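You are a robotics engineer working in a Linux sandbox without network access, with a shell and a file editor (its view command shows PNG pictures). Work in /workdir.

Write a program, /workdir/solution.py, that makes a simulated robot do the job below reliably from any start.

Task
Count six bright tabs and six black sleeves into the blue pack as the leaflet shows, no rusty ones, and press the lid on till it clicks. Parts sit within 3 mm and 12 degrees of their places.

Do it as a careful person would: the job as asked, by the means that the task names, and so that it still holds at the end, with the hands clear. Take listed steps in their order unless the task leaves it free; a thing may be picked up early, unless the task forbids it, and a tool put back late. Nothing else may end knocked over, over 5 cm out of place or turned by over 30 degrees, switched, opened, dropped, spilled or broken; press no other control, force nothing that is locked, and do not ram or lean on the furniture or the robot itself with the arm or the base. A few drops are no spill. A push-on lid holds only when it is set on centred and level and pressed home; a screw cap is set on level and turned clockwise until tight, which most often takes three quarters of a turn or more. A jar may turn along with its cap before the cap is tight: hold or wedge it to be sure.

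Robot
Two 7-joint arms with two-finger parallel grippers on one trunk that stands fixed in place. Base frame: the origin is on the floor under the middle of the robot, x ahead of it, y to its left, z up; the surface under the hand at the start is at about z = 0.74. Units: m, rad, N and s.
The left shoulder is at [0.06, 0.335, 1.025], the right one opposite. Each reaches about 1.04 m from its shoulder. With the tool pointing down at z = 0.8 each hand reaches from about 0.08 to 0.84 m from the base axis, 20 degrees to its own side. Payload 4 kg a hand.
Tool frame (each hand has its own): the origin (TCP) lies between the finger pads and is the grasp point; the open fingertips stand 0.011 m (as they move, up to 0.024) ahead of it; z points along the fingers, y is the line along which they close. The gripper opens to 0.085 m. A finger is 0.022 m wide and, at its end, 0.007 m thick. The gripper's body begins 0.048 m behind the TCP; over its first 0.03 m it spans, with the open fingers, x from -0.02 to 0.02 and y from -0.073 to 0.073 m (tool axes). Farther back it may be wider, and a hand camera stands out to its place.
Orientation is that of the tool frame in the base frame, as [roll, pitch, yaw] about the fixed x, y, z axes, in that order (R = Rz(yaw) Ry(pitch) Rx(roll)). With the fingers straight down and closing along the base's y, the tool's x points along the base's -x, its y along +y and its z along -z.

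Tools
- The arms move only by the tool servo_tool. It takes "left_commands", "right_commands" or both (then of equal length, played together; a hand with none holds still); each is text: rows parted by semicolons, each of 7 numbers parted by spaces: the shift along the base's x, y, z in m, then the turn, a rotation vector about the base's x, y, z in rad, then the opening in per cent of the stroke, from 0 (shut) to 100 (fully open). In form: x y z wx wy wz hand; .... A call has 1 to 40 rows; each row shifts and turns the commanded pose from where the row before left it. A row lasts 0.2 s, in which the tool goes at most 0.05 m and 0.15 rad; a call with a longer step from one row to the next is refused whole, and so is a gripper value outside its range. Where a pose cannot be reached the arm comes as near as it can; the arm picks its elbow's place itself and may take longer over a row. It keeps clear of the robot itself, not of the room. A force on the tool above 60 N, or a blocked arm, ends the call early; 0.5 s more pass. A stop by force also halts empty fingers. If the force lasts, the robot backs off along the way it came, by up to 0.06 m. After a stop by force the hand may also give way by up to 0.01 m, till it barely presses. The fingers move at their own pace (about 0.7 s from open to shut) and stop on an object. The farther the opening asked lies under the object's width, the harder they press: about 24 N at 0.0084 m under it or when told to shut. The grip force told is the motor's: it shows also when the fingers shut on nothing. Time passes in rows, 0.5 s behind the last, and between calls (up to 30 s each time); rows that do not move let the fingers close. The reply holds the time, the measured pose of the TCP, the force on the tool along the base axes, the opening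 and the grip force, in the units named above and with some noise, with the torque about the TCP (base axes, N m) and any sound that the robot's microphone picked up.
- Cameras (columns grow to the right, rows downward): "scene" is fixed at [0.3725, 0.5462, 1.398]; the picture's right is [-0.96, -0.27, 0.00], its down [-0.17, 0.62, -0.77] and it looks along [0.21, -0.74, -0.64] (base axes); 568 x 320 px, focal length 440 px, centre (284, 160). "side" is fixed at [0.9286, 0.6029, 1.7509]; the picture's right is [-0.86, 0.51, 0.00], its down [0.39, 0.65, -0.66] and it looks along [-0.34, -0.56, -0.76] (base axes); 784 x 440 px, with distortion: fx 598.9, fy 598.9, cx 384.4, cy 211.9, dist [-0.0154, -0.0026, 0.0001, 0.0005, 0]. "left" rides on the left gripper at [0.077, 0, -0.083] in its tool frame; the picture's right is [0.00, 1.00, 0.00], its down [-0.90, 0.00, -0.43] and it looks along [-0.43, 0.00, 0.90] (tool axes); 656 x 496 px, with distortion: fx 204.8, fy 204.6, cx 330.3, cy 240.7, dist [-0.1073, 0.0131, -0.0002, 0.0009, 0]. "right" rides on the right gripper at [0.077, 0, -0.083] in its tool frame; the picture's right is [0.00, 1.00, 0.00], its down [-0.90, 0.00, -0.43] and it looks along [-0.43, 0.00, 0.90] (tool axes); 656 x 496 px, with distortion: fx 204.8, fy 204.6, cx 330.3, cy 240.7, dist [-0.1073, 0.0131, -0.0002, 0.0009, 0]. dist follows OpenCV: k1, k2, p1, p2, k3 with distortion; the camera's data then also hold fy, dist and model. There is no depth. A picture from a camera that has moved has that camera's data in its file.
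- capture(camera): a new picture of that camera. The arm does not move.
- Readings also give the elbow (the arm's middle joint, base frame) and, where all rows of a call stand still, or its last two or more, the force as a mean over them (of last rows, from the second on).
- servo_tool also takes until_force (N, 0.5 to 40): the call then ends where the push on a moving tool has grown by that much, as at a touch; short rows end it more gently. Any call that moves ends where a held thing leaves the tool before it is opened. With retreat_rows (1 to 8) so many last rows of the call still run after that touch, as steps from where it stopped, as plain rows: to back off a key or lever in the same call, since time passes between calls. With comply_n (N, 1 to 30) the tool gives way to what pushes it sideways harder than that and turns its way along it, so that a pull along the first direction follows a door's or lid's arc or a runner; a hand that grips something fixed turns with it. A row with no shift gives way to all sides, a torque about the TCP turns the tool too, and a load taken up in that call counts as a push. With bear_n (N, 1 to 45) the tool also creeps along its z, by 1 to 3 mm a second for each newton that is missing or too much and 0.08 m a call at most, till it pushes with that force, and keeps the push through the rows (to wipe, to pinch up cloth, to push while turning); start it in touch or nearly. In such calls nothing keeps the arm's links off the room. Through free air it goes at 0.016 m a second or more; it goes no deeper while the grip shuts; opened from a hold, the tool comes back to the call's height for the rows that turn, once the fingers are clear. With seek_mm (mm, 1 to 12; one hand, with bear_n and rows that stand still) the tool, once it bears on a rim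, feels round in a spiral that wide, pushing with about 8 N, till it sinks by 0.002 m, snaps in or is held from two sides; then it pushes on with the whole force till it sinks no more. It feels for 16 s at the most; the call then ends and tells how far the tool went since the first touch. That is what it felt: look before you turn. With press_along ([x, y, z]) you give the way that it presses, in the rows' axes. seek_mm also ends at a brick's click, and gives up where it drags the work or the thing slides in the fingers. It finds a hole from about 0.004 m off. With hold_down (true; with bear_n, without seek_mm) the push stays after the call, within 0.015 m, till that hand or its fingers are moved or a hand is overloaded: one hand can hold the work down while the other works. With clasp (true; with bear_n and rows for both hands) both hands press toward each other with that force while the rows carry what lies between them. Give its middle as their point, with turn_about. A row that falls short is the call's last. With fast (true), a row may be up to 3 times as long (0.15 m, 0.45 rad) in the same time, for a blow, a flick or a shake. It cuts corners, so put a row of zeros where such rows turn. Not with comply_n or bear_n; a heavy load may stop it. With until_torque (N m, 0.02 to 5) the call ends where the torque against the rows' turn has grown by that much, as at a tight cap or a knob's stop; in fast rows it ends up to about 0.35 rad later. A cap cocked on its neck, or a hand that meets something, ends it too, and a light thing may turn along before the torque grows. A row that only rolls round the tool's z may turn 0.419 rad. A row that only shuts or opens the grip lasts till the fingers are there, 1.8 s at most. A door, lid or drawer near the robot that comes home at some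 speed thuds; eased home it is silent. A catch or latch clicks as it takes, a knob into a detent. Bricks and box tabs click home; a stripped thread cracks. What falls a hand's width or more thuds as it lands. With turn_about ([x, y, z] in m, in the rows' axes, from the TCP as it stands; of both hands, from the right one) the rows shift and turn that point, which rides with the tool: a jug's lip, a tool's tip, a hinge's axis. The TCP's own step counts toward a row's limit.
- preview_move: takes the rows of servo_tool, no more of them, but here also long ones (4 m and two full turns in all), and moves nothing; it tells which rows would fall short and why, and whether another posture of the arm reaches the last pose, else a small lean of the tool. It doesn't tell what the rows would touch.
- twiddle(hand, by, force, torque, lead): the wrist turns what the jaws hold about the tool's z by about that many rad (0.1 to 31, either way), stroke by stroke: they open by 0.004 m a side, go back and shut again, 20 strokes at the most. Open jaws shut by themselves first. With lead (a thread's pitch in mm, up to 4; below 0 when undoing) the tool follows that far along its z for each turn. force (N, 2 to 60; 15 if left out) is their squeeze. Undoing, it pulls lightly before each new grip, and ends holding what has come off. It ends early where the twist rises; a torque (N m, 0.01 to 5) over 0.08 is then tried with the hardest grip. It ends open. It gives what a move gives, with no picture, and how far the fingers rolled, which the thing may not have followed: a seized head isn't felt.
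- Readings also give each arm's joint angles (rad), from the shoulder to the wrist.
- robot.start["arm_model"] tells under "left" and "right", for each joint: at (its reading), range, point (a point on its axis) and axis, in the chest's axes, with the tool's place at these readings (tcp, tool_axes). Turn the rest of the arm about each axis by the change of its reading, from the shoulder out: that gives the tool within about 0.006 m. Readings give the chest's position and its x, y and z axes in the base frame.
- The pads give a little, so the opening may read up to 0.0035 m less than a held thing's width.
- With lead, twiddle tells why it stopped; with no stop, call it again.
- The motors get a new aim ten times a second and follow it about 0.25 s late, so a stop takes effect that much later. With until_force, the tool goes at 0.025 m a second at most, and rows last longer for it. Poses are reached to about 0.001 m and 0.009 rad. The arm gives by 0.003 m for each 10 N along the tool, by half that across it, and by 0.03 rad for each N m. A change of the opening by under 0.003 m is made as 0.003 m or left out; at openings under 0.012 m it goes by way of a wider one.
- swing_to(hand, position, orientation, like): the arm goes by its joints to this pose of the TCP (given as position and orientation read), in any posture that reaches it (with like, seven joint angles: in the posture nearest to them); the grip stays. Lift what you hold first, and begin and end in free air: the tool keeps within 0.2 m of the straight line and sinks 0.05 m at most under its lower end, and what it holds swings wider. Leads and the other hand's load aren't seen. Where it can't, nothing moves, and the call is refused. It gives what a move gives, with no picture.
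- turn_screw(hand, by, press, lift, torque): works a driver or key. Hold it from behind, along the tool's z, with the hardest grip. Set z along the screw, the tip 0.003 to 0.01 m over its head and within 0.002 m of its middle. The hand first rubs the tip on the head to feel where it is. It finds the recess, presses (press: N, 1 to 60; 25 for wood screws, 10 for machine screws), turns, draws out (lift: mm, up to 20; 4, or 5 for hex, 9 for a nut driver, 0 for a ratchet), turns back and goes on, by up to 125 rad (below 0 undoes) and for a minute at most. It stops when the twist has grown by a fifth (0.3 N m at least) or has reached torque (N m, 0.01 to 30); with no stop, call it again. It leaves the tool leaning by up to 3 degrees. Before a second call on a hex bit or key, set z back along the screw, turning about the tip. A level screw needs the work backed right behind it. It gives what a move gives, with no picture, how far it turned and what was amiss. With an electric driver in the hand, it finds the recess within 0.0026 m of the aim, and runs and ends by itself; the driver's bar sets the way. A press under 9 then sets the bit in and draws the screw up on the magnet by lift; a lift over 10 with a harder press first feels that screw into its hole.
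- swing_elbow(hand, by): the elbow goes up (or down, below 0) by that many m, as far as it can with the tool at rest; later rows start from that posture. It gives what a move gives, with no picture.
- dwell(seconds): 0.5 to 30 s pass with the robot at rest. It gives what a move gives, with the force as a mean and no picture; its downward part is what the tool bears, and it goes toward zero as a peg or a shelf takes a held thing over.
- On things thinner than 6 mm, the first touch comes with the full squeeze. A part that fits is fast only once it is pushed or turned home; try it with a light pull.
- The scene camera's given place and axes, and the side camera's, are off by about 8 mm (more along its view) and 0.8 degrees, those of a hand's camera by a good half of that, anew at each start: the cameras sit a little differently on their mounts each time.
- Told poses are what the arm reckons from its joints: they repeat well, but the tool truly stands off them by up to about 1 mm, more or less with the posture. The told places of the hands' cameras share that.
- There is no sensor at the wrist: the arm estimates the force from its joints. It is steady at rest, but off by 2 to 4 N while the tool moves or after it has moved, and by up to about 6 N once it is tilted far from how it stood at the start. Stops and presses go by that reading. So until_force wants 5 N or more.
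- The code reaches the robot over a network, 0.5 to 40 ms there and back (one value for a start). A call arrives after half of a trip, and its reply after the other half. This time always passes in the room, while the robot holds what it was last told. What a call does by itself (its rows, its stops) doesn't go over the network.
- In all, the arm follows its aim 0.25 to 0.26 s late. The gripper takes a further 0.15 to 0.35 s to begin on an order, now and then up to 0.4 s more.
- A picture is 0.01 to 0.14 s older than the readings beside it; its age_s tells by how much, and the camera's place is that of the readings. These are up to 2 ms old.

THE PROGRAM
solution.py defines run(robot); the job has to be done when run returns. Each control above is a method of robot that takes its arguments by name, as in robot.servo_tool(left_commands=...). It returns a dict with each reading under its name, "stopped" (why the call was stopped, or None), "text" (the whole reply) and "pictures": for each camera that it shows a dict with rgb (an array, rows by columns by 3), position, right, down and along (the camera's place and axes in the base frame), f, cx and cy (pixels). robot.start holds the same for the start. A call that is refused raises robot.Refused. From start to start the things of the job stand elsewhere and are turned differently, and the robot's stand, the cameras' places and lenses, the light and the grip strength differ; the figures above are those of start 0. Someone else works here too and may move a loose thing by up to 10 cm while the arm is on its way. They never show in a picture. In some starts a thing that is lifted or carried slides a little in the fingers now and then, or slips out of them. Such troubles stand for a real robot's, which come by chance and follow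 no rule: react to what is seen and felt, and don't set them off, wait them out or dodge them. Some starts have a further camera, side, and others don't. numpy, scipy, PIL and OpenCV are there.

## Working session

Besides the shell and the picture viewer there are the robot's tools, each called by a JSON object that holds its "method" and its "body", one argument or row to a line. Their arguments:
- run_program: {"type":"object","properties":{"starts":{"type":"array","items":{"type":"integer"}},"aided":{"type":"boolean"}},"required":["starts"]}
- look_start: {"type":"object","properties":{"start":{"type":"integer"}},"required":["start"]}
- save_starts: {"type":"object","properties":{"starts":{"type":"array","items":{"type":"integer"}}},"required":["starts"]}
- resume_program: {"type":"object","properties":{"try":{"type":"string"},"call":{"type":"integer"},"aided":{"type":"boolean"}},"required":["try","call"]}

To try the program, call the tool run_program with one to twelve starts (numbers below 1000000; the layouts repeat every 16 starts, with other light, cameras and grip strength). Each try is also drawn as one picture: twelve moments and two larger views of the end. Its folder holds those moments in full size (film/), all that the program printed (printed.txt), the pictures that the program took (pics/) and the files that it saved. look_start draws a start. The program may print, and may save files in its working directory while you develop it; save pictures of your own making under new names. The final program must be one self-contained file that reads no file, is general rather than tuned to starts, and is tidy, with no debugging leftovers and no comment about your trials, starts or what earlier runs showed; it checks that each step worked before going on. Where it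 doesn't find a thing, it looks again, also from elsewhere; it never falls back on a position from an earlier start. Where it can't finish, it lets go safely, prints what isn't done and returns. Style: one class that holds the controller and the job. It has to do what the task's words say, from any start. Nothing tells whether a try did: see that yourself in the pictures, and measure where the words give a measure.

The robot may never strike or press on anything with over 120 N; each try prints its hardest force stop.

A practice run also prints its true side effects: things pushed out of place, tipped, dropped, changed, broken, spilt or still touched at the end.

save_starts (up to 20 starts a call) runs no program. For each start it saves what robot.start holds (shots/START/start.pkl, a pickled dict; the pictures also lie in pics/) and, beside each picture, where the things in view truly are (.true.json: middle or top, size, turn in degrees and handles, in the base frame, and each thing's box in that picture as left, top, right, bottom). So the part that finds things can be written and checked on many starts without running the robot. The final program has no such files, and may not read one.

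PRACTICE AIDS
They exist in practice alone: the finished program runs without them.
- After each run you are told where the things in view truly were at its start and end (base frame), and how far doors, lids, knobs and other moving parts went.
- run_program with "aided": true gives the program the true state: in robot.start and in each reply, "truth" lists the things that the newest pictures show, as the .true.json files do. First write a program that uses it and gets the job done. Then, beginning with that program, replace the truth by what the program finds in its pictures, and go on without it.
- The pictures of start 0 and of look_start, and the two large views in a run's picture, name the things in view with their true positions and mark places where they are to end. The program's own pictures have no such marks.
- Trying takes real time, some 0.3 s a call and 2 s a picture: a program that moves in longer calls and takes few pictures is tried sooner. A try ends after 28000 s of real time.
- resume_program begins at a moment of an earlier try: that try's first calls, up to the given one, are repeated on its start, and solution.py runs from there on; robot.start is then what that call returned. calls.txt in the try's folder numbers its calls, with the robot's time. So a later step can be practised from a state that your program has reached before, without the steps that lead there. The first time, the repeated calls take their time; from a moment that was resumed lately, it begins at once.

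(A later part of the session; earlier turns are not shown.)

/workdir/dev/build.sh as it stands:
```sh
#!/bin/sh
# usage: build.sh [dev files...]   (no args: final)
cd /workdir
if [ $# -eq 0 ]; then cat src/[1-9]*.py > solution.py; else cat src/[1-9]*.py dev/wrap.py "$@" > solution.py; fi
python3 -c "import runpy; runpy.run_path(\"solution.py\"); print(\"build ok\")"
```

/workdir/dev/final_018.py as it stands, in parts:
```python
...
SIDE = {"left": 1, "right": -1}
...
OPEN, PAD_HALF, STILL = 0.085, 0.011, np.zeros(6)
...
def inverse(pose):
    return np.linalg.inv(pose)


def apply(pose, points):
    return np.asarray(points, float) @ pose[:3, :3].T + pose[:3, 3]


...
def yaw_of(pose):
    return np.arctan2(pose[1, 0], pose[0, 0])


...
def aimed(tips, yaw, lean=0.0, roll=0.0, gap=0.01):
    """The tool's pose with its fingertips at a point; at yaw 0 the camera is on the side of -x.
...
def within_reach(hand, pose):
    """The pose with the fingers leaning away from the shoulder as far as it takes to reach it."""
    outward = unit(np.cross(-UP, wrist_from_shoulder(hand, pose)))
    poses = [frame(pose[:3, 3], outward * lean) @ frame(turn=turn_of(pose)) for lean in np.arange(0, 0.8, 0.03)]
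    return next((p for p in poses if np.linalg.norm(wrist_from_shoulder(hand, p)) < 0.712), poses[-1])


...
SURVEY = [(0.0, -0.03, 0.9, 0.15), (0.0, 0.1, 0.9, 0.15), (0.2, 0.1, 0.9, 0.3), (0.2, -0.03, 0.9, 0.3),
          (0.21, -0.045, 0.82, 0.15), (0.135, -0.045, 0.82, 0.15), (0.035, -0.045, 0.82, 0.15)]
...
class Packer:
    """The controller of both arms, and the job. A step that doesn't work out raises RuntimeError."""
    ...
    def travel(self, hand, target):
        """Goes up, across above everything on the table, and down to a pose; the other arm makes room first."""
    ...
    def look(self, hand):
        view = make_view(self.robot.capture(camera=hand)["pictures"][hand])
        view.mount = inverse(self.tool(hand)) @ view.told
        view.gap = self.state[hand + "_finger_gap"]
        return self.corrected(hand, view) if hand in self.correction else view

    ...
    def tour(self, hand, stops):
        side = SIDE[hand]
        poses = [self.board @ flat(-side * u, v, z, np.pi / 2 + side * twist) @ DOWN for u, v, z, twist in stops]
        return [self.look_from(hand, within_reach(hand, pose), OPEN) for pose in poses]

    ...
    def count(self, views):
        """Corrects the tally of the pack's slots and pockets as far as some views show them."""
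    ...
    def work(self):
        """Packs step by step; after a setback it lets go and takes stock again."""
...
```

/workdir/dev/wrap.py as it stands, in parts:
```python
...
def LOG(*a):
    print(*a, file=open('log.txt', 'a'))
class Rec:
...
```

View /workdir/dev/a.png

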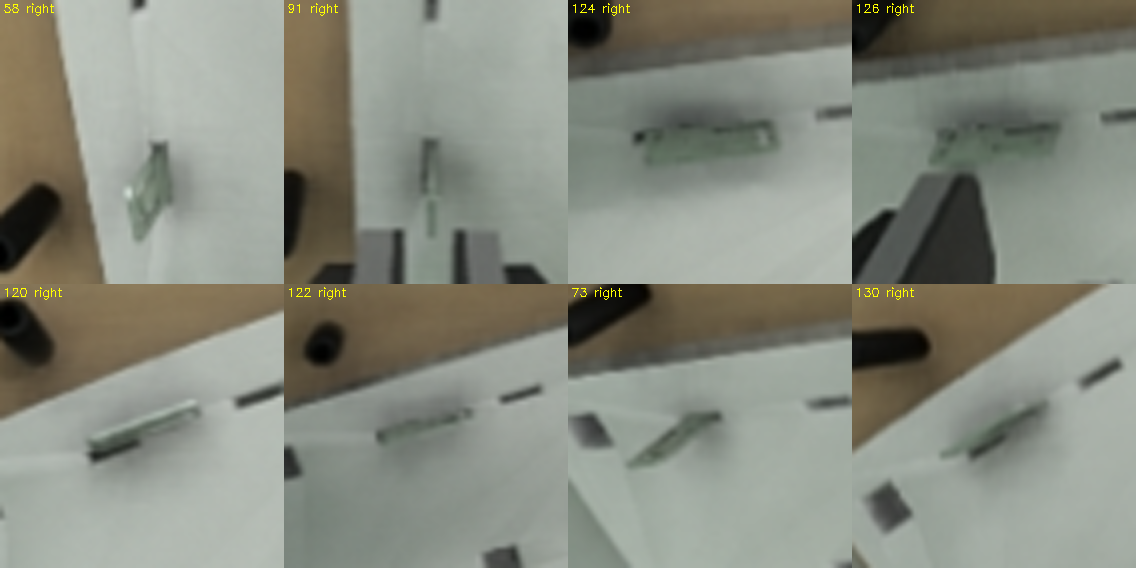

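```bash
cd /workdir; cat dev/exp4.py; cat dev/embed.py; ls dev
```

```text
def run(robot):
    c = Packer(Rec(robot)); rng = np.random.default_rng(int(abs(robot.start['left_position'][0]) * 1e4))
    c.find_board(); c.take_stock([view for hand in SIDE for view in c.calibrate_camera(hand)])
    ins = Packer.insert
    def drop(c, way, thing, depth):
        h = way.hand; c.lift(h, 0.02)
        a = c.tool(h); a = raised(a, .83 - a[2, 3]); b = way.goal @ way.hold; b = raised(b, .83 - b[2, 3])
        poses = [c.tool(h)] + path(h, c.tool(h), a, .035); n0 = len(poses) - 1; poses += path(h, a, b, .035)
        rows = [np.r_[(q - p)[:3, 3], turn_of(q @ inverse(p))] for p, q in zip(poses, poses[1:])][:38]
        k = rng.integers(n0 if thing.half[1] < .002 else (n0 + len(rows)) // 2, len(rows))
        rows = (rows + [np.zeros(6)] * 2)[:k + 3]; c.gap[h] = .016
        c.state = c.robot.servo_tool(**{h + '_commands': ';'.join(' '.join('%.5f' % x for x in (*r, 0 if i < k else 19)) for i, r in enumerate(rows))})
        LOG('= dropped', k, len(poses)); raise RuntimeError('dropped')
    for i in rng.permutation([0, 0, 1, 1, 1, 1]):
        Packer.insert = drop if i else ins
        try: c.pack_tab()
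        except RuntimeError as e: pass
    LOG('> after')
    seen = {}
    for h in sorted(SIDE, key=lambda hand: hand != c.working):
        for stop in SURVEY:
            c.tour(h, [stop]); seen.update({tuple(t['centre']): t for t in c.robot.truth if 'bright' in t['name']})
    for t in seen.values():
        u, v, z = apply(inverse(c.board), t['centre'])
        if t['tilt'] > 12:
            LOG('> fallen', '(%.0f,%.0f,%.0f,y%d,t%d)' % (u * 1e3, v * 1e3, z * 1e3, t['yaw'] - np.degrees(yaw_of(c.board)), t['tilt']), t)
            h = 'left' if u < 0 else 'right'
            for tw in (.3, 1.57, 2.8):
                pose = c.board @ aimed((0, 0, 0.8), np.pi / 2 + SIDE[h] * tw, 0, gap=OPEN)
                pose[:2, 3] += (t['centre'] - apply(pose, (0.035, 0, 0)))[:2]
                try: c.travel(h, within_reach(h, pose)); c.look(h)
                except RuntimeError as e: LOG(e)
    _pk.dump({k: v for k, v in vars(c).items() if k not in ('robot', 'state')}, open(f'state_{c.robot.n}.pkl', 'wb'))
# usage: embed.py run_dir [state n] -> dev/st.py with resumed(robot)
import sys,glob,pickle,base64,zlib
fs=sorted(glob.glob(sys.argv[1]+'/state_*.pkl'),key=lambda f:int(f.split('_')[-1][:-4]))
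f=sys.argv[1]+'/state_%s.pkl'%sys.argv[2] if sys.argv[2:] else fs[-1]
open('dev/st.py','w').write('''

def resumed(robot):
    import base64, zlib
    c = Packer(Rec(robot)); vars(c).update(_pk.loads(zlib.decompress(base64.b64decode(%r)))); return c
'''%base64.b64encode(zlib.compress(open(f,'rb').read())))
print(f)
a.png
b.png
ba.pkl
ba.py
base.py
build.sh
cal_005_start0.cache
cal_005_start11.cache
cal_005_start9.cache
cal_006_start17.cache
cal_006_start18.cache
cal_006_start19.cache
cal_006_start20.cache
cal_006_start21.cache
cal_006_start23.cache
cal_006_start24.cache
cal_006_start26.cache
cal_006_start28.cache
cal_006_start29.cache
cal_006_start30.cache
cal_006_start31.cache
cap.py
collect.py
down.cache
ed.py
embed.py
exp1.py
exp2.py
exp3.py
exp4.py
exp5.py
exp6.py
exph.py
fallen.cache
final_018.py
geo.py
held.py
main.py
pack.cache
rec.py
rv.py
show.py
slips.py
src_v1
st.py
summ.py
t10.py
t11.py
t12.py
t13.py
t14.py
t15.py
t16.py
t17.py
t18.py
t19.py
t2.py
t20.py
t21.py
t22.py
t23.py
t24.py
t25.py
t26.py
t27.py
t28.py
t29.py
t3.py
t30.py
t31.py
t32.py
t33.py
t34.py
t4.py
t5.py
t6.py
t7.py
t8.py
t9.py
t_sl.py
tv.py
wrap.py
```

```bash
cd /workdir
cat > dev/stop.py <<'E'


class _Stop(Exception): pass
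_ts = Packer.take_stock
def _take(c):
    _ts(c)
    if c.slots.count(False) > sum(not t.rusty for t in c.tabs):
        seen = {}
        for h in sorted(SIDE, key=lambda hand: hand != c.working):
            for stop in (SURVEY[0], SURVEY[3]):
                c.tour(h, [stop]); seen.update({tuple(t['centre']): t for t in c.robot.truth if 'bright' in t['name']})
        for t in seen.values():
            u, v, z = apply(inverse(c.board), t['centre'])
            if t['tilt'] > 12:
                LOG('> fallen', '(%.0f,%.0f,%.0f,y%d,t%d)' % (u * 1e3, v * 1e3, z * 1e3, t['yaw'] - np.degrees(yaw_of(c.board)), t['tilt']), t)
                h = 'left' if u < 0 else 'right'
                for tw in (.3, 1.57, 2.8):
                    pose = c.board @ aimed((0, 0, 0.8), np.pi / 2 + SIDE[h] * tw, 0, gap=OPEN)
                    pose[:2, 3] += (t['centre'] - apply(pose, (0.035, 0, 0)))[:2]
                    try: c.travel(h, within_reach(h, pose)); c.look(h)
                    except RuntimeError as e: LOG(e)
        raise _Stop
Packer.take_stock = _take
def run(robot):
    c = Packer(Rec(robot))
    try: c.work()
    except _Stop: print('stopped: fallen tab')
E
sh dev/build.sh dev/main.py dev/stop.py
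```

```text
build ok
```

{"method": "run_program", "body": {
  "starts": [49,50,51,53,54,56,57,58,61,62,63,64],
  "aided": true
}}

```text
start 49: the program ran to its end; ended at 503 s after 294 calls; force stops 0; side effects: none; picture: runs/020_start49/film.png
truly, at the start (base frame, m): black plastic sleeve middle [0.694, 0.15, 0.759], turned 138.0 degrees; bright steel tab middle [0.594, 0.103, 0.764], turned -86.0 degrees; black plastic sleeve middle [0.519, 0.13, 0.759], turned 156.0 degrees; bright steel tab middle [0.641, 0.16, 0.764], turned -86.0 degrees; black plastic sleeve middle [0.509, -0.04, 0.75], turned 109.0 degrees; black plastic sleeve middle [0.757, -0.089, 0.75], turned 66.0 degrees; bright steel tab middle [0.613, -0.194, 0.764], turned -86.0 degrees; bright steel tab middle [0.616, -0.23, 0.764], turned -86.0 degrees; black plastic sleeve middle [0.743, -0.212, 0.759], turned -94.0 degrees; black plastic sleeve middle [0.541, -0.137, 0.759], turned 25.0 degrees; bright steel tab middle [0.667, -0.245, 0.764], turned -86.0 degrees; clear pack lid middle [0.713, 0.008, 0.765], turned -84.0 degrees; blue pack middle [0.608, -0.027, 0.755], turned -86.0 degrees; counting work board middle [0.637, -0.025, 0.75], turned -86.0 degrees; rusty reject tab middle [0.662, -0.173, 0.764], turned -86.0 degrees; counted pack leaflet middle [0.873, 0.08, 0.873], turned -84.0 degrees
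truly, at the end (base frame, m): bright steel tab middle [0.622, -0.015, 0.765], turned -86.0 degrees; black plastic sleeve middle [0.594, 0.007, 0.762], turned 95.0 degrees; bright steel tab middle [0.62, 0.009, 0.765], turned -86.0 degrees; black plastic sleeve middle [0.595, -0.017, 0.762], turned 94.0 degrees; bright steel tab middle [0.619, 0.033, 0.765], turned -86.0 degrees; black plastic sleeve middle [0.596, -0.04, 0.762], turned 94.0 degrees; black plastic sleeve middle [0.592, 0.03, 0.762], turned 94.0 degrees; bright steel tab middle [0.623, -0.038, 0.765], turned -86.0 degrees; bright steel tab middle [0.625, -0.062, 0.765], turned -86.0 degrees; black plastic sleeve middle [0.6, -0.086, 0.762], turned -87.0 degrees; black plastic sleeve middle [0.597, -0.063, 0.762], turned 94.0 degrees; bright steel tab middle [0.626, -0.085, 0.765], turned -86.0 degrees; clear pack lid middle [0.608, -0.027, 0.768], turned -86.0 degrees; rusty reject tab middle [0.662, -0.173, 0.764], turned -86.0 degrees; blue pack middle [0.608, -0.027, 0.755], turned -86.0 degrees; counting work board middle [0.638, -0.025, 0.75], turned -86.0 degrees
Done: six tabs and six sleeves are packed, and the lid clicked.

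start 50: the program ran to its end; ended at 479 s after 288 calls; force stops 0; side effects: none; picture: runs/020_start50/film.png
truly, at the start (base frame, m): bright steel tab middle [0.575, 0.194, 0.764], turned -91.0 degrees; black plastic sleeve middle [0.501, -0.038, 0.759], turned 55.0 degrees; bright steel tab middle [0.572, 0.086, 0.764], turned -91.0 degrees; black plastic sleeve middle [0.501, 0.131, 0.759], turned 77.0 degrees; bright steel tab middle [0.623, 0.139, 0.764], turned -91.0 degrees; black plastic sleeve middle [0.52, 0.099, 0.759], turned -126.0 degrees; black plastic sleeve middle [0.595, 0.059, 0.759], turned -71.0 degrees; bright steel tab middle [0.566, -0.212, 0.764], turned -91.0 degrees; bright steel tab middle [0.565, -0.248, 0.764], turned -91.0 degrees; black plastic sleeve middle [0.519, -0.258, 0.759], turned 94.0 degrees; black plastic sleeve middle [0.747, -0.114, 0.75], turned 22.0 degrees; bright steel tab middle [0.615, -0.267, 0.764], turned -91.0 degrees; clear pack lid middle [0.673, -0.006, 0.765], turned 71.0 degrees; rusty reject tab middle [0.616, -0.195, 0.764], turned -91.0 degrees; blue pack middle [0.575, -0.045, 0.755], turned -91.0 degrees; counting work board middle [0.604, -0.046, 0.75], turned -91.0 degrees
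truly, at the end (base frame, m): bright steel tab middle [0.589, -0.009, 0.765], turned -90.0 degrees; black plastic sleeve middle [0.561, -0.009, 0.762], turned 90.0 degrees; bright steel tab middle [0.589, -0.033, 0.765], turned -90.0 degrees; black plastic sleeve middle [0.561, 0.015, 0.762], turned 87.0 degrees; bright steel tab middle [0.59, 0.015, 0.765], turned -90.0 degrees; black plastic sleeve middle [0.562, -0.056, 0.762], turned -90.0 degrees; black plastic sleeve middle [0.562, -0.033, 0.762], turned -92.0 degrees; bright steel tab middle [0.589, -0.057, 0.765], turned -90.0 degrees; bright steel tab middle [0.59, -0.079, 0.765], turned -90.0 degrees; black plastic sleeve middle [0.561, -0.08, 0.762], turned 90.0 degrees; black plastic sleeve middle [0.562, -0.103, 0.762], turned 90.0 degrees; bright steel tab middle [0.588, -0.103, 0.765], turned -90.0 degrees; clear pack lid middle [0.575, -0.044, 0.768], turned 90.0 degrees; rusty reject tab middle [0.573, 0.122, 0.764], turned -91.0 degrees; rusty reject tab middle [0.616, -0.195, 0.764], turned -91.0 degrees; blue pack middle [0.575, -0.044, 0.755], turned -90.0 degrees
Done: six tabs and six sleeves are packed, and the lid clicked.

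start 51: the program ran to its end; ended at 1126 s after 818 calls; force stops 0; side effects: none; picture: runs/020_start51/film.png
truly, at the start (base frame, m): bright steel tab middle [0.587, 0.246, 0.764], turned -88.0 degrees; black plastic sleeve middle [0.717, 0.15, 0.759], turned 0.0 degrees; black plastic sleeve middle [0.541, 0.19, 0.759], turned 26.0 degrees; bright steel tab middle [0.638, 0.193, 0.764], turned -88.0 degrees; black plastic sleeve middle [0.693, 0.137, 0.759], turned -17.0 degrees; black plastic sleeve middle [0.666, 0.183, 0.759], turned -100.0 degrees; bright steel tab middle [0.598, -0.16, 0.764], turned -88.0 degrees; bright steel tab middle [0.599, -0.196, 0.764], turned -88.0 degrees; black plastic sleeve middle [0.693, -0.245, 0.759], turned 47.0 degrees; black plastic sleeve middle [0.541, -0.211, 0.759], turned -29.0 degrees; bright steel tab middle [0.649, -0.213, 0.764], turned -88.0 degrees; clear pack lid middle [0.739, -0.085, 0.765], turned 84.0 degrees; rusty reject tab middle [0.589, 0.174, 0.764], turned -88.0 degrees; rusty reject tab middle [0.647, -0.141, 0.764], turned -88.0 degrees; blue pack middle [0.598, 0.007, 0.755], turned -88.0 degrees; counting work board middle [0.628, 0.008, 0.75], turned -88.0 degrees
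truly, at the end (base frame, m): bright steel tab middle [0.611, 0.018, 0.765], turned -89.0 degrees; black plastic sleeve middle [0.717, 0.15, 0.759], turned 0.0 degrees; bright steel tab middle [0.608, 0.132, 0.76], turned -89.0 degrees; black plastic sleeve middle [0.541, 0.19, 0.759], turned 26.0 degrees; bright steel tab middle [0.611, 0.042, 0.765], turned -88.0 degrees; black plastic sleeve middle [0.693, 0.137, 0.759], turned -17.0 degrees; black plastic sleeve middle [0.666, 0.183, 0.759], turned -100.0 degrees; bright steel tab middle [0.613, -0.028, 0.765], turned -88.0 degrees; bright steel tab middle [0.612, -0.005, 0.765], turned -88.0 degrees; black plastic sleeve middle [0.693, -0.245, 0.759], turned 47.0 degrees; black plastic sleeve middle [0.541, -0.211, 0.759], turned -29.0 degrees; bright steel tab middle [0.613, -0.053, 0.765], turned -88.0 degrees; clear pack lid middle [0.739, -0.085, 0.765], turned 84.0 degrees; rusty reject tab middle [0.589, 0.174, 0.764], turned -88.0 degrees; rusty reject tab middle [0.647, -0.141, 0.764], turned -88.0 degrees; blue pack middle [0.598, 0.006, 0.755], turned -88.0 degrees
Setback: a part slipped from the fingers.
Setback: a part slipped from the fingers.
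Setback: the fingers found nothing to hold.
Setback: the fingers found nothing to hold.
Setback: the fingers found nothing to hold.
Setback: the fingers found nothing to hold.
Setback: the fingers found nothing to hold.
Setback: the fingers found nothing to hold.
Setback: the fingers found nothing to hold.
Setback: the fingers found nothing to hold.
Setback: the fingers found nothing to hold.
Setback: the fingers found nothing to hold.
Setback: the fingers found nothing to hold.
Setback: the fingers found nothing to hold.
Setback: the fingers found nothing to hold.
Setback: the fingers found nothing to hold.
Setback: the fingers found nothing to hold.
Not done: 1 tabs and 6 sleeves are missing from the pack, and the lid isn't pressed on.

start 53: the program ran to its end; ended at 517 s after 305 calls; force stops 0; side effects: none; picture: runs/020_start53/film.png
truly, at the start (base frame, m): black plastic sleeve middle [0.572, 0.193, 0.75], turned 83.0 degrees; black plastic sleeve middle [0.599, 0.083, 0.759], turned 120.0 degrees; bright steel tab middle [0.719, 0.181, 0.764], turned -87.0 degrees; black plastic sleeve middle [0.829, 0.132, 0.75], turned -53.0 degrees; black plastic sleeve middle [0.635, -0.179, 0.759], turned 126.0 degrees; black plastic sleeve middle [0.774, -0.234, 0.759], turned 84.0 degrees; black plastic sleeve middle [0.585, -0.038, 0.75], turned 4.0 degrees; bright steel tab middle [0.737, -0.224, 0.764], turned -87.0 degrees; clear pack lid middle [0.774, -0.001, 0.765], turned -87.0 degrees; blue pack middle [0.682, -0.005, 0.755], turned -87.0 degrees; counting work board middle [0.712, -0.004, 0.75], turned -87.0 degrees; rusty reject tab middle [0.733, -0.152, 0.764], turned -87.0 degrees
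truly, at the end (base frame, m): bright steel tab middle [0.694, 0.008, 0.765], turned -87.0 degrees; black plastic sleeve middle [0.668, 0.006, 0.762], turned 93.0 degrees; bright steel tab middle [0.694, 0.031, 0.765], turned -87.0 degrees; black plastic sleeve middle [0.667, 0.03, 0.762], turned 93.0 degrees; bright steel tab middle [0.692, 0.055, 0.765], turned -87.0 degrees; black plastic sleeve middle [0.666, 0.053, 0.762], turned -88.0 degrees; black plastic sleeve middle [0.67, -0.041, 0.762], turned 93.0 degrees; bright steel tab middle [0.698, -0.039, 0.765], turned -87.0 degrees; bright steel tab middle [0.697, -0.016, 0.765], turned -87.0 degrees; black plastic sleeve middle [0.67, -0.064, 0.762], turned 93.0 degrees; black plastic sleeve middle [0.669, -0.017, 0.762], turned 93.0 degrees; bright steel tab middle [0.697, -0.063, 0.765], turned -87.0 degrees; clear pack lid middle [0.681, -0.005, 0.768], turned -87.0 degrees; rusty reject tab middle [0.733, -0.152, 0.764], turned -87.0 degrees
Done: six tabs and six sleeves are packed, and the lid clicked.

start 54: the program ran to its end; ended at 1528 s after 1043 calls; force stops 0; side effects: none; picture: runs/020_start54/film.png
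truly, at the start (base frame, m): bright steel tab middle [0.621, 0.12, 0.764], turned -93.0 degrees; black plastic sleeve middle [0.781, -0.176, 0.75], turned 78.0 degrees; bright steel tab middle [0.615, 0.012, 0.764], turned -93.0 degrees; black plastic sleeve middle [0.559, 0.021, 0.759], turned 125.0 degrees; bright steel tab middle [0.668, 0.063, 0.764], turned -93.0 degrees; black plastic sleeve middle [0.733, 0.104, 0.759], turned -19.0 degrees; black plastic sleeve middle [0.577, 0.044, 0.759], turned -38.0 degrees; bright steel tab middle [0.597, -0.285, 0.764], turned -93.0 degrees; bright steel tab middle [0.595, -0.321, 0.764], turned -93.0 degrees; black plastic sleeve middle [0.622, -0.024, 0.759], turned 89.0 degrees; black plastic sleeve middle [0.547, -0.049, 0.759], turned -173.0 degrees; bright steel tab middle [0.644, -0.342, 0.764], turned -93.0 degrees; clear pack lid middle [0.745, -0.058, 0.765], turned -87.0 degrees; blue pack middle [0.612, -0.119, 0.755], turned -93.0 degrees; rusty reject tab middle [0.648, -0.27, 0.764], turned -93.0 degrees; counting work board middle [0.642, -0.12, 0.75], turned -93.0 degrees
truly, at the end (base frame, m): bright steel tab middle [0.63, -0.083, 0.765], turned -93.0 degrees; black plastic sleeve middle [0.597, -0.176, 0.762], turned 85.0 degrees; bright steel tab middle [0.629, -0.107, 0.765], turned -93.0 degrees; black plastic sleeve middle [0.604, -0.058, 0.762], turned 87.0 degrees; bright steel tab middle [0.631, -0.06, 0.765], turned -93.0 degrees; black plastic sleeve middle [0.602, -0.105, 0.762], turned -93.0 degrees; black plastic sleeve middle [0.602, -0.081, 0.762], turned -94.0 degrees; bright steel tab middle [0.627, -0.131, 0.765], turned -93.0 degrees; bright steel tab middle [0.626,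 -0.154, 0.765], turned -93.0 degrees; black plastic sleeve middle [0.599, -0.152, 0.762], turned 87.0 degrees; black plastic sleeve middle [0.6, -0.129, 0.762], turned -95.0 degrees; bright steel tab middle [0.624, -0.177, 0.765], turned -93.0 degrees; clear pack lid middle [0.613, -0.118, 0.768], turned 87.0 degrees; rusty reject tab middle [0.648, -0.27, 0.764], turned -93.0 degrees; blue pack middle [0.613, -0.118, 0.755], turned -93.0 degrees; counting work board middle [0.642, -0.121, 0.75], turned -93.0 degrees
Setback: the lid isn't where it was.
Setback: the lid didn't click.
Setback: the lid isn't where it was.
Setback: the lid isn't where it was.
Setback: the lid isn't where it was.
Setback: the lid isn't where it was.
Setback: the lid isn't where it was.
Setback: the lid isn't where it was.
Setback: the lid isn't where it was.
Setback: the lid isn't where it was.
Setback: the lid isn't where it was.
Setback: the lid isn't where it was.
Setback: the lid isn't where it was.
Setback: the lid isn't where it was.
Setback: the lid isn't where it was.
Setback: the lid isn't where it was.
Done: six tabs and six sleeves are packed, and the lid clicked.

start 56: the program ran to its end; ended at 609 s after 368 calls; force stops 0; side effects: none; picture: runs/020_start56/film.png
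truly, at the start (base frame, m): bright steel tab middle [0.681, 0.189, 0.764], turned -94.0 degrees; black plastic sleeve middle [0.761, 0.214, 0.759], turned -133.0 degrees; bright steel tab middle [0.673, 0.081, 0.764], turned -94.0 degrees; black plastic sleeve middle [0.584, 0.213, 0.75], turned 67.0 degrees; bright steel tab middle [0.727, 0.132, 0.764], turned -94.0 degrees; black plastic sleeve middle [0.63, -0.209, 0.759], turned -84.0 degrees; black plastic sleeve middle [0.559, -0.284, 0.75], turned 54.0 degrees; black plastic sleeve middle [0.832, -0.049, 0.75], turned -48.0 degrees; black plastic sleeve middle [0.644, -0.328, 0.75], turned 35.0 degrees; clear pack lid middle [0.761, -0.056, 0.765], turned -94.0 degrees; blue pack middle [0.669, -0.05, 0.755], turned -94.0 degrees; counting work board middle [0.699, -0.052, 0.75], turned -94.0 degrees
truly, at the end (base frame, m): bright steel tab middle [0.682, -0.038, 0.765], turned -94.0 degrees; black plastic sleeve middle [0.658, -0.013, 0.762], turned -95.0 degrees; bright steel tab middle [0.684, -0.014, 0.765], turned -94.0 degrees; black plastic sleeve middle [0.656, -0.037, 0.762], turned 86.0 degrees; bright steel tab middle [0.686, 0.009, 0.765], turned -94.0 degrees; black plastic sleeve middle [0.654, -0.06, 0.762], turned -94.0 degrees; black plastic sleeve middle [0.653, -0.083, 0.762], turned 84.0 degrees; bright steel tab middle [0.678, -0.109, 0.765], turned -94.0 degrees; bright steel tab middle [0.681, -0.061, 0.765], turned -94.0 degrees; black plastic sleeve middle [0.651, -0.107, 0.762], turned -95.0 degrees; black plastic sleeve middle [0.66, 0.011, 0.762], turned 85.0 degrees; bright steel tab middle [0.679, -0.085, 0.765], turned -94.0 degrees; clear pack lid middle [0.668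, -0.049, 0.768], turned -94.0 degrees; rusty reject tab middle [0.703, -0.201, 0.764], turned -94.0 degrees; rusty reject tab middle [0.676, 0.117, 0.764], turned -94.0 degrees; blue pack middle [0.668, -0.049, 0.755], turned -94.0 degrees
Setback: the lid isn't where it was.
Done: six tabs and six sleeves are packed, and the lid clicked.

start 57: the program ran to its end; ended at 1103 s after 787 calls; force stops 0; side effects: none; picture: runs/020_start57/film.png
truly, at the start (base frame, m): bright steel tab middle [0.674, 0.107, 0.764], turned -94.0 degrees; black plastic sleeve middle [0.641, -0.23, 0.759], turned 29.0 degrees; bright steel tab middle [0.667, 0.0, 0.764], turned -94.0 degrees; black plastic sleeve middle [0.52, -0.177, 0.75], turned -2.0 degrees; bright steel tab middle [0.72, 0.05, 0.764], turned -94.0 degrees; black plastic sleeve middle [0.748, 0.049, 0.759], turned -13.0 degrees; black plastic sleeve middle [0.742, -0.261, 0.759], turned 34.0 degrees; black plastic sleeve middle [0.603, -0.085, 0.759], turned -84.0 degrees; black plastic sleeve middle [0.572, -0.122, 0.744], turned 76.0 degrees; clear pack lid middle [0.756, -0.107, 0.765], turned -82.0 degrees; blue pack middle [0.663, -0.131, 0.755], turned -94.0 degrees; counting work board middle [0.693, -0.133, 0.75], turned -94.0 degrees; rusty reject tab middle [0.669, 0.036, 0.764], turned -94.0 degrees; counted pack leaflet middle [0.944, -0.223, 0.873], turned -91.0 degrees
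truly, at the end (base frame, m): bright steel tab middle [0.678, -0.097, 0.765], turned -94.0 degrees; black plastic sleeve middle [0.647, -0.143, 0.762], turned 86.0 degrees; bright steel tab middle [0.677, -0.121, 0.765], turned -94.0 degrees; black plastic sleeve middle [0.646, -0.166, 0.762], turned 86.0 degrees; bright steel tab middle [0.68, -0.074, 0.765], turned -94.0 degrees; black plastic sleeve middle [0.748, 0.049, 0.759], turned -13.0 degrees; black plastic sleeve middle [0.644, -0.19, 0.762], turned 86.0 degrees; bright steel tab middle [0.675, -0.145, 0.765], turned -94.0 degrees; bright steel tab middle [0.673, -0.169, 0.765], turned -94.0 degrees; black plastic sleeve middle [0.649, -0.119, 0.762], turned -94.0 degrees; black plastic sleeve middle [0.65, -0.096, 0.762], turned 86.0 degrees; bright steel tab middle [0.672, -0.192, 0.765], turned -94.0 degrees; clear pack lid middle [0.756, -0.107, 0.765], turned -82.0 degrees; rusty reject tab middle [0.697, -0.283, 0.764], turned -94.0 degrees; blue pack middle [0.661, -0.132, 0.755], turned -94.0 degrees; counting work board middle [0.693, -0.133, 0.75], turned -94.0 degrees
Setback: no sleeve was found within reach.
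Setback: no sleeve was found within reach.
Setback: no sleeve was found within reach.
Setback: no sleeve was found within reach.
Setback: no sleeve was found within reach.
Setback: no sleeve was found within reach.
Setback: no sleeve was found within reach.
Setback: no sleeve was found within reach.
Setback: no sleeve was found within reach.
Setback: no sleeve was found within reach.
Setback: no sleeve was found within reach.
Setback: no sleeve was found within reach.
Setback: no sleeve was found within reach.
Setback: no sleeve was found within reach.
Setback: no sleeve was found within reach.
Setback: no sleeve was found within reach.
Setback: no sleeve was found within reach.
Not done: 0 tabs and 1 sleeves are missing from the pack, and the lid isn't pressed on.

start 58: the program ran to its end; ended at 513 s after 301 calls; force stops 0; side effects: none; picture: runs/020_start58/film.png
truly, at the start (base frame, m): bright steel tab middle [0.68, 0.135, 0.764], turned -94.0 degrees; black plastic sleeve middle [0.761, 0.104, 0.759], turned 126.0 degrees; bright steel tab middle [0.673, 0.027, 0.764], turned -94.0 degrees; black plastic sleeve middle [0.575, -0.004, 0.75], turned 178.0 degrees; bright steel tab middle [0.727, 0.078, 0.764], turned -94.0 degrees; black plastic sleeve middle [0.775, 0.022, 0.759], turned 129.0 degrees; black plastic sleeve middle [0.587, -0.336, 0.759], turned -50.0 degrees; bright steel tab middle [0.654, -0.27, 0.764], turned -94.0 degrees; bright steel tab middle [0.651, -0.306, 0.764], turned -94.0 degrees; black plastic sleeve middle [0.654, -0.205, 0.759], turned 48.0 degrees; black plastic sleeve middle [0.682, -0.426, 0.75], turned -119.0 degrees; bright steel tab middle [0.7, -0.327, 0.764], turned -94.0 degrees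; clear pack lid middle [0.786, -0.21, 0.765], turned 86.0 degrees; rusty reject tab middle [0.676, 0.063, 0.764], turned -94.0 degrees; blue pack middle [0.67, -0.104, 0.755], turned -94.0 degrees; counting work board middle [0.7, -0.106, 0.75], turned -94.0 degrees
truly, at the end (base frame, m): bright steel tab middle [0.687, -0.069, 0.765], turned -93.0 degrees; black plastic sleeve middle [0.659, -0.067, 0.762], turned 86.0 degrees; bright steel tab middle [0.684, -0.092, 0.765], turned -93.0 degrees; black plastic sleeve middle [0.657, -0.091, 0.762], turned -94.0 degrees; bright steel tab middle [0.687, -0.046, 0.765], turned -91.0 degrees; black plastic sleeve middle [0.661, -0.044, 0.762], turned -93.0 degrees; black plastic sleeve middle [0.652, -0.161, 0.762], turned 86.0 degrees; bright steel tab middle [0.682, -0.14, 0.765], turned -95.0 degrees; bright steel tab middle [0.683, -0.116, 0.765], turned -94.0 degrees; black plastic sleeve middle [0.656, -0.114, 0.762], turned 86.0 degrees; black plastic sleeve middle [0.654, -0.138, 0.762], turned -96.0 degrees; bright steel tab middle [0.68, -0.163, 0.765], turned -94.0 degrees; clear pack lid middle [0.67, -0.103, 0.768], turned 86.0 degrees; rusty reject tab middle [0.705, -0.255, 0.764], turned -94.0 degrees; blue pack middle [0.67, -0.103, 0.755], turned -94.0 degrees; rusty reject tab middle [0.676, 0.063, 0.764], turned -94.0 degrees
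Done: six tabs and six sleeves are packed, and the lid clicked.

start 61: the program ran to its end; ended at 569 s after 346 calls; force stops 0; side effects: none; picture: runs/020_start61/film.png
truly, at the start (base frame, m): bright steel tab middle [0.605, 0.232, 0.764], turned -84.0 degrees; black plastic sleeve middle [0.754, 0.088, 0.759], turned 129.0 degrees; bright steel tab middle [0.617, 0.125, 0.764], turned -84.0 degrees; black plastic sleeve middle [0.518, 0.024, 0.75], turned -90.0 degrees; bright steel tab middle [0.661, 0.184, 0.764], turned -84.0 degrees; black plastic sleeve middle [0.591, 0.09, 0.759], turned -39.0 degrees; black plastic sleeve middle [0.781, -0.238, 0.759], turned -12.0 degrees; bright steel tab middle [0.651, -0.171, 0.764], turned -84.0 degrees; bright steel tab middle [0.655, -0.207, 0.764], turned -84.0 degrees; black plastic sleeve middle [0.616, -0.206, 0.759], turned 94.0 degrees; black plastic sleeve middle [0.563, -0.173, 0.75], turned -64.0 degrees; bright steel tab middle [0.707, -0.219, 0.764], turned -84.0 degrees; clear pack lid middle [0.773, -0.097, 0.765], turned -105.0 degrees; rusty reject tab middle [0.613, 0.161, 0.764], turned -84.0 degrees; blue pack middle [0.637, -0.005, 0.755], turned -84.0 degrees; counting work board middle [0.667, -0.001, 0.75], turned -84.0 degrees
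truly, at the end (base frame, m): bright steel tab middle [0.651, 0.008, 0.765], turned -83.0 degrees; black plastic sleeve middle [0.618, 0.052, 0.762], turned 97.0 degrees; bright steel tab middle [0.647, 0.032, 0.765], turned -83.0 degrees; black plastic sleeve middle [0.623, 0.005, 0.762], turned -83.0 degrees; bright steel tab middle [0.645, 0.055, 0.765], turned -84.0 degrees; black plastic sleeve middle [0.62, 0.028, 0.762], turned -83.0 degrees; black plastic sleeve middle [0.631, -0.065, 0.762], turned 94.0 degrees; bright steel tab middle [0.654, -0.015, 0.765], turned -83.0 degrees; bright steel tab middle [0.656, -0.038, 0.765], turned -84.0 degrees; black plastic sleeve middle [0.626, -0.018, 0.762], turned 97.0 degrees; black plastic sleeve middle [0.629, -0.041, 0.762], turned -83.0 degrees; bright steel tab middle [0.659, -0.062, 0.765], turned -85.0 degrees; clear pack lid middle [0.638, -0.005, 0.768], turned -83.0 degrees; rusty reject tab middle [0.613, 0.161, 0.764], turned -84.0 degrees; rusty reject tab middle [0.699, -0.148, 0.764], turned -84.0 degrees; blue pack middle [0.638, -0.005, 0.755], turned -83.0 degrees
Setback: a part slipped from the fingers.
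Done: six tabs and six sleeves are packed, and the lid clicked.

start 62: the program ran to its end; ended at 495 s after 302 calls; force stops 0; side effects: none; picture: runs/020_start62/film.png
truly, at the start (base frame, m): bright steel tab middle [0.585, 0.179, 0.764], turned -93.0 degrees; black plastic sleeve middle [0.52, 0.233, 0.75], turned -85.0 degrees; bright steel tab middle [0.58, 0.071, 0.764], turned -93.0 degrees; black plastic sleeve middle [0.523, 0.2, 0.759], turned 135.0 degrees; bright steel tab middle [0.632, 0.122, 0.764], turned -93.0 degrees; black plastic sleeve middle [0.546, -0.158, 0.759], turned 28.0 degrees; black plastic sleeve middle [0.567, -0.359, 0.75], turned -67.0 degrees; bright steel tab middle [0.566, -0.227, 0.764], turned -93.0 degrees; bright steel tab middle [0.564, -0.263, 0.764], turned -93.0 degrees; black plastic sleeve middle [0.707, -0.06, 0.759], turned 169.0 degrees; black plastic sleeve middle [0.68, 0.042, 0.759], turned 39.0 degrees; bright steel tab middle [0.613, -0.283, 0.764], turned -93.0 degrees; clear pack lid middle [0.511, 0.022, 0.765], turned 88.0 degrees; rusty reject tab middle [0.581, 0.107, 0.764], turned -93.0 degrees; rusty reject tab middle [0.616, -0.211, 0.764], turned -93.0 degrees; blue pack middle [0.578, -0.06, 0.755], turned -93.0 degrees
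truly, at the end (base frame, m): bright steel tab middle [0.594, -0.048, 0.765], turned -93.0 degrees; black plastic sleeve middle [0.569, -0.023, 0.762], turned -93.0 degrees; bright steel tab middle [0.596, -0.024, 0.765], turned -93.0 degrees; black plastic sleeve middle [0.57, 0.0, 0.762], turned 88.0 degrees; bright steel tab middle [0.597, -0.001, 0.765], turned -93.0 degrees; black plastic sleeve middle [0.567, -0.07, 0.762], turned 85.0 degrees; black plastic sleeve middle [0.565, -0.093, 0.762], turned -93.0 degrees; bright steel tab middle [0.593, -0.072, 0.765], turned -93.0 degrees; bright steel tab middle [0.591, -0.095, 0.765], turned -93.0 degrees; black plastic sleeve middle [0.568, -0.047, 0.762], turned -93.0 degrees; black plastic sleeve middle [0.564, -0.117, 0.762], turned 86.0 degrees; bright steel tab middle [0.59, -0.119, 0.765], turned -93.0 degrees; clear pack lid middle [0.58, -0.059, 0.768], turned 87.0 degrees; rusty reject tab middle [0.616, -0.211, 0.764], turned -93.0 degrees; rusty reject tab middle [0.581, 0.107, 0.764], turned -93.0 degrees; blue pack middle [0.58, -0.059, 0.755], turned -93.0 degrees
Done: six tabs and six sleeves are packed, and the lid clicked.

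start 63: the program ran to its end; ended at 568 s after 335 calls; force stops 0; side effects: none; picture: runs/020_start63/film.png
truly, at the start (base frame, m): black plastic sleeve middle [0.656, 0.191, 0.75], turned 158.0 degrees; black plastic sleeve middle [0.541, 0.003, 0.759], turned -5.0 degrees; black plastic sleeve middle [0.676, -0.081, 0.759], turned 92.0 degrees; black plastic sleeve middle [0.581, -0.373, 0.744], turned -155.0 degrees; black plastic sleeve middle [0.481, -0.135, 0.75], turned 153.0 degrees; black plastic sleeve middle [0.74, 0.012, 0.75], turned -20.0 degrees; clear pack lid middle [0.705, -0.21, 0.765], turned -113.0 degrees; blue pack middle [0.585, -0.091, 0.755], turned -90.0 degrees; counting work board middle [0.615, -0.091, 0.75], turned -90.0 degrees; counted pack leaflet middle [0.888, -0.092, 0.873], turned -91.0 degrees
truly, at the end (base frame, m): bright steel tab middle [0.601, -0.055, 0.765], turned -91.0 degrees; black plastic sleeve middle [0.574, -0.079, 0.762], turned 89.0 degrees; bright steel tab middle [0.601, -0.078, 0.765], turned -91.0 degrees; black plastic sleeve middle [0.574, -0.055, 0.762], turned -91.0 degrees; bright steel tab middle [0.602, -0.032, 0.765], turned -91.0 degrees; black plastic sleeve middle [0.574, -0.031, 0.762], turned 89.0 degrees; black plastic sleeve middle [0.572, -0.148, 0.762], turned -92.0 degrees; bright steel tab middle [0.6, -0.103, 0.765], turned -91.0 degrees; bright steel tab middle [0.6, -0.126, 0.765], turned -91.0 degrees; black plastic sleeve middle [0.573, -0.101, 0.762], turned -89.0 degrees; black plastic sleeve middle [0.572, -0.126, 0.762], turned 88.0 degrees; bright steel tab middle [0.6, -0.15, 0.765], turned -90.0 degrees; clear pack lid middle [0.586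, -0.09, 0.768], turned -91.0 degrees; rusty reject tab middle [0.629, -0.24, 0.764], turned -90.0 degrees; blue pack middle [0.586, -0.09, 0.755], turned -91.0 degrees; counting work board middle [0.615, -0.091, 0.75], turned -90.0 degrees
Done: six tabs and six sleeves are packed, and the lid clicked.

start 64: the program ran to its end; ended at 501 s after 297 calls; force stops 0; side effects: none; picture: runs/020_start64/film.png
truly, at the start (base frame, m): bright steel tab middle [0.616, 0.158, 0.764], turned -93.0 degrees; black plastic sleeve middle [0.746, 0.126, 0.759], turned 126.0 degrees; bright steel tab middle [0.61, 0.051, 0.764], turned -93.0 degrees; black plastic sleeve middle [0.511, -0.006, 0.75], turned -22.0 degrees; bright steel tab middle [0.663, 0.102, 0.764], turned -93.0 degrees; black plastic sleeve middle [0.579, 0.149, 0.759], turned -87.0 degrees; black plastic sleeve middle [0.761, -0.034, 0.75], turned -63.0 degrees; bright steel tab middle [0.592, -0.247, 0.764], turned -93.0 degrees; bright steel tab middle [0.59, -0.283, 0.764], turned -93.0 degrees; black plastic sleeve middle [0.56, -0.292, 0.759], turned -106.0 degrees; black plastic sleeve middle [0.524, -0.158, 0.759], turned -37.0 degrees; bright steel tab middle [0.639, -0.304, 0.764], turned -93.0 degrees; clear pack lid middle [0.715, -0.155, 0.765], turned -112.0 degrees; rusty reject tab middle [0.612, 0.086, 0.764], turned -93.0 degrees; blue pack middle [0.607, -0.081, 0.755], turned -93.0 degrees; rusty reject tab middle [0.643, -0.232, 0.764], turned -93.0 degrees
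truly, at the end (base frame, m): bright steel tab middle [0.624, -0.046, 0.765], turned -92.0 degrees; black plastic sleeve middle [0.598, -0.021, 0.762], turned 87.0 degrees; bright steel tab middle [0.622, -0.07, 0.765], turned -93.0 degrees; black plastic sleeve middle [0.597, -0.044, 0.762], turned -94.0 degrees; bright steel tab middle [0.625, -0.022, 0.765], turned -93.0 degrees; black plastic sleeve middle [0.595, -0.067, 0.762], turned -81.0 degrees; black plastic sleeve middle [0.591, -0.138, 0.762], turned 86.0 degrees; bright steel tab middle [0.621, -0.093, 0.765], turned -94.0 degrees; bright steel tab middle [0.618, -0.139, 0.765], turned -93.0 degrees; black plastic sleeve middle [0.594, -0.091, 0.762], turned -93.0 degrees; black plastic sleeve middle [0.592, -0.114, 0.762], turned 93.0 degrees; bright steel tab middle [0.62, -0.116, 0.765], turned -93.0 degrees; clear pack lid middle [0.608, -0.08, 0.768], turned -93.0 degrees; rusty reject tab middle [0.643, -0.232, 0.764], turned -93.0 degrees; rusty reject tab middle [0.612, 0.086, 0.764], turned -93.0 degrees; blue pack middle [0.608, -0.08, 0.755], turned -93.0 degrees
Done: six tabs and six sleeves are packed, and the lid clicked.
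```

```bash
cd /workdir
cat > dev/show.sh <<'E'
#!/bin/sh
grep -n -v '^  #' runs/$1/log.txt | grep -v ':> \(step\|pack_part\|park\|tour\|refit\|look_for\|let_go\|take_stock\|insert\|set_down\)' | cut -c1-${2:-150}
E
sh dev/show.sh 020_start64 | sed -n '26,80p' | grep -v '= left'; grep -A1 '^> insert' runs/020_start64/log.txt | grep -o 'gap [0-9.]*' | tr '\n' ' '
```

```text
202:= packed (-60.2,-14.4,765,y0,t0)
204:> look_down_on (-227.9,-70.9,759.2,y8 s0.96) left
208:= refit (-228.5,-71.3,759.2,y5 s1.00) (-228.1,-71.5,759,y6,t0)
212:= refit (-228.3,-70.7,759.2,y14 s1.00) (-228.1,-71.5,759,y6,t0)
213:> pick left cost2.1 lean0/0 (-228.3,-70.7,759.2,y5 s0.96)
234:= packed (-12.5,-41.6,762,y-1,t0)
236:> look_down_on (-68.5,-130.4,750.5,y77 s0.98) left
240:= refit (-68.8,-130.4,750.5,y72 s1.00) (-69.4,-130.2,750,y71,t0)
244:= refit (-68.8,-129.9,750.5,y75 s1.00) (-69.4,-130.2,750,y71,t0)
245:> pick left cost2.2 lean0/0 (-68.8,-129.9,750.5,y72 s0.98)
266:= packed (-36.6,-41.1,762,y-2,t0)
268:> look_down_on (-213.6,96.8,759.2,y45 s0.99) left
272:= refit (-214.5,96.9,759.2,y38 s1.00) (-215.1,96.5,759,y219,t0)
276:= refit (-214.6,97.2,759.2,y44 s1.00) (-215.1,96.5,759,y219,t0)
277:> pick left cost3.2 lean6/6 (-214.6,97.2,759.2,y38 s0.99)
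306:= packed (-61.6,-41.6,762,y180,t0)
308:> look_down_on (214.1,-64.8,759.2,y167 s0.99) right
314:= refit (214.2,-64.1,759.2,y168 s0.95) (213.2,-64.3,759,y-13,t0)
318:= refit (213.6,-65.0,759.2,y170 s1.00) (213.2,-64.3,759,y-13,t0)
319:> pick right cost1.7 lean0/0 (213.6,-65.0,759.2,y168 s0.99)
340:= packed (9.5,-42.3,762,y-1,t0)
342:> look_down_on (82.0,-107.8,759.2,y62 s1.00) right
346:= refit (82.1,-107.5,759.2,y55 s1.00) (81.6,-108.2,759,y57,t0)
350:= refit (82.0,-107.0,759.2,y70 s1.00) (81.6,-108.2,759,y57,t0)
351:> pick right cost2.1 lean0/0 (82.0,-107.0,759.2,y55 s1.00)
372:= packed (32.6,-42.0,762,y180,t0)
377:= refit (-54.2,121.9,750.5,y51 s1.00) (-56.3,121.0,750,y30,t0)
378:> pick right cost3.8 lean17/17 (-54.2,121.9,750.5,y32 s0.94)
392:> look_down_on (150.0,-150.0,750.5,y90 s0.94) right
396:= refit (149.2,-150.6,750.5,y87 s1.00) (149.2,-150.2,750,y87,t0)
400:= refit (149.2,-150.4,750.5,y89 s1.00) (149.2,-150.2,750,y87,t0)
401:> pick right cost2.1 lean0/0 (149.2,-150.4,750.5,y87 s0.94)
421:= packed (56.6,-41.5,762,y179,t0)
425:> pick_lid right cost0.7 lean0/0 (67.1,81.6,764.9,y-18 s0.90)
430:> pick right cost0.7 lean0/0 (67.5,81.8,765.3,y-18 s0.90)
438:= lid (67.5,81.8,765.3,y-18 s0.90) (67.3,81.3,765,y-19,t0)
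447:> press_lid right
gap 0.0007 gap 0.0007 gap 0.0007 gap 0.0007 gap 0.0007 gap 0.0007 gap 0.0082 gap 0.0085 gap 0.0085 gap 0.0082 gap 0.0085 gap 0.0082 gap 0.0537 
```

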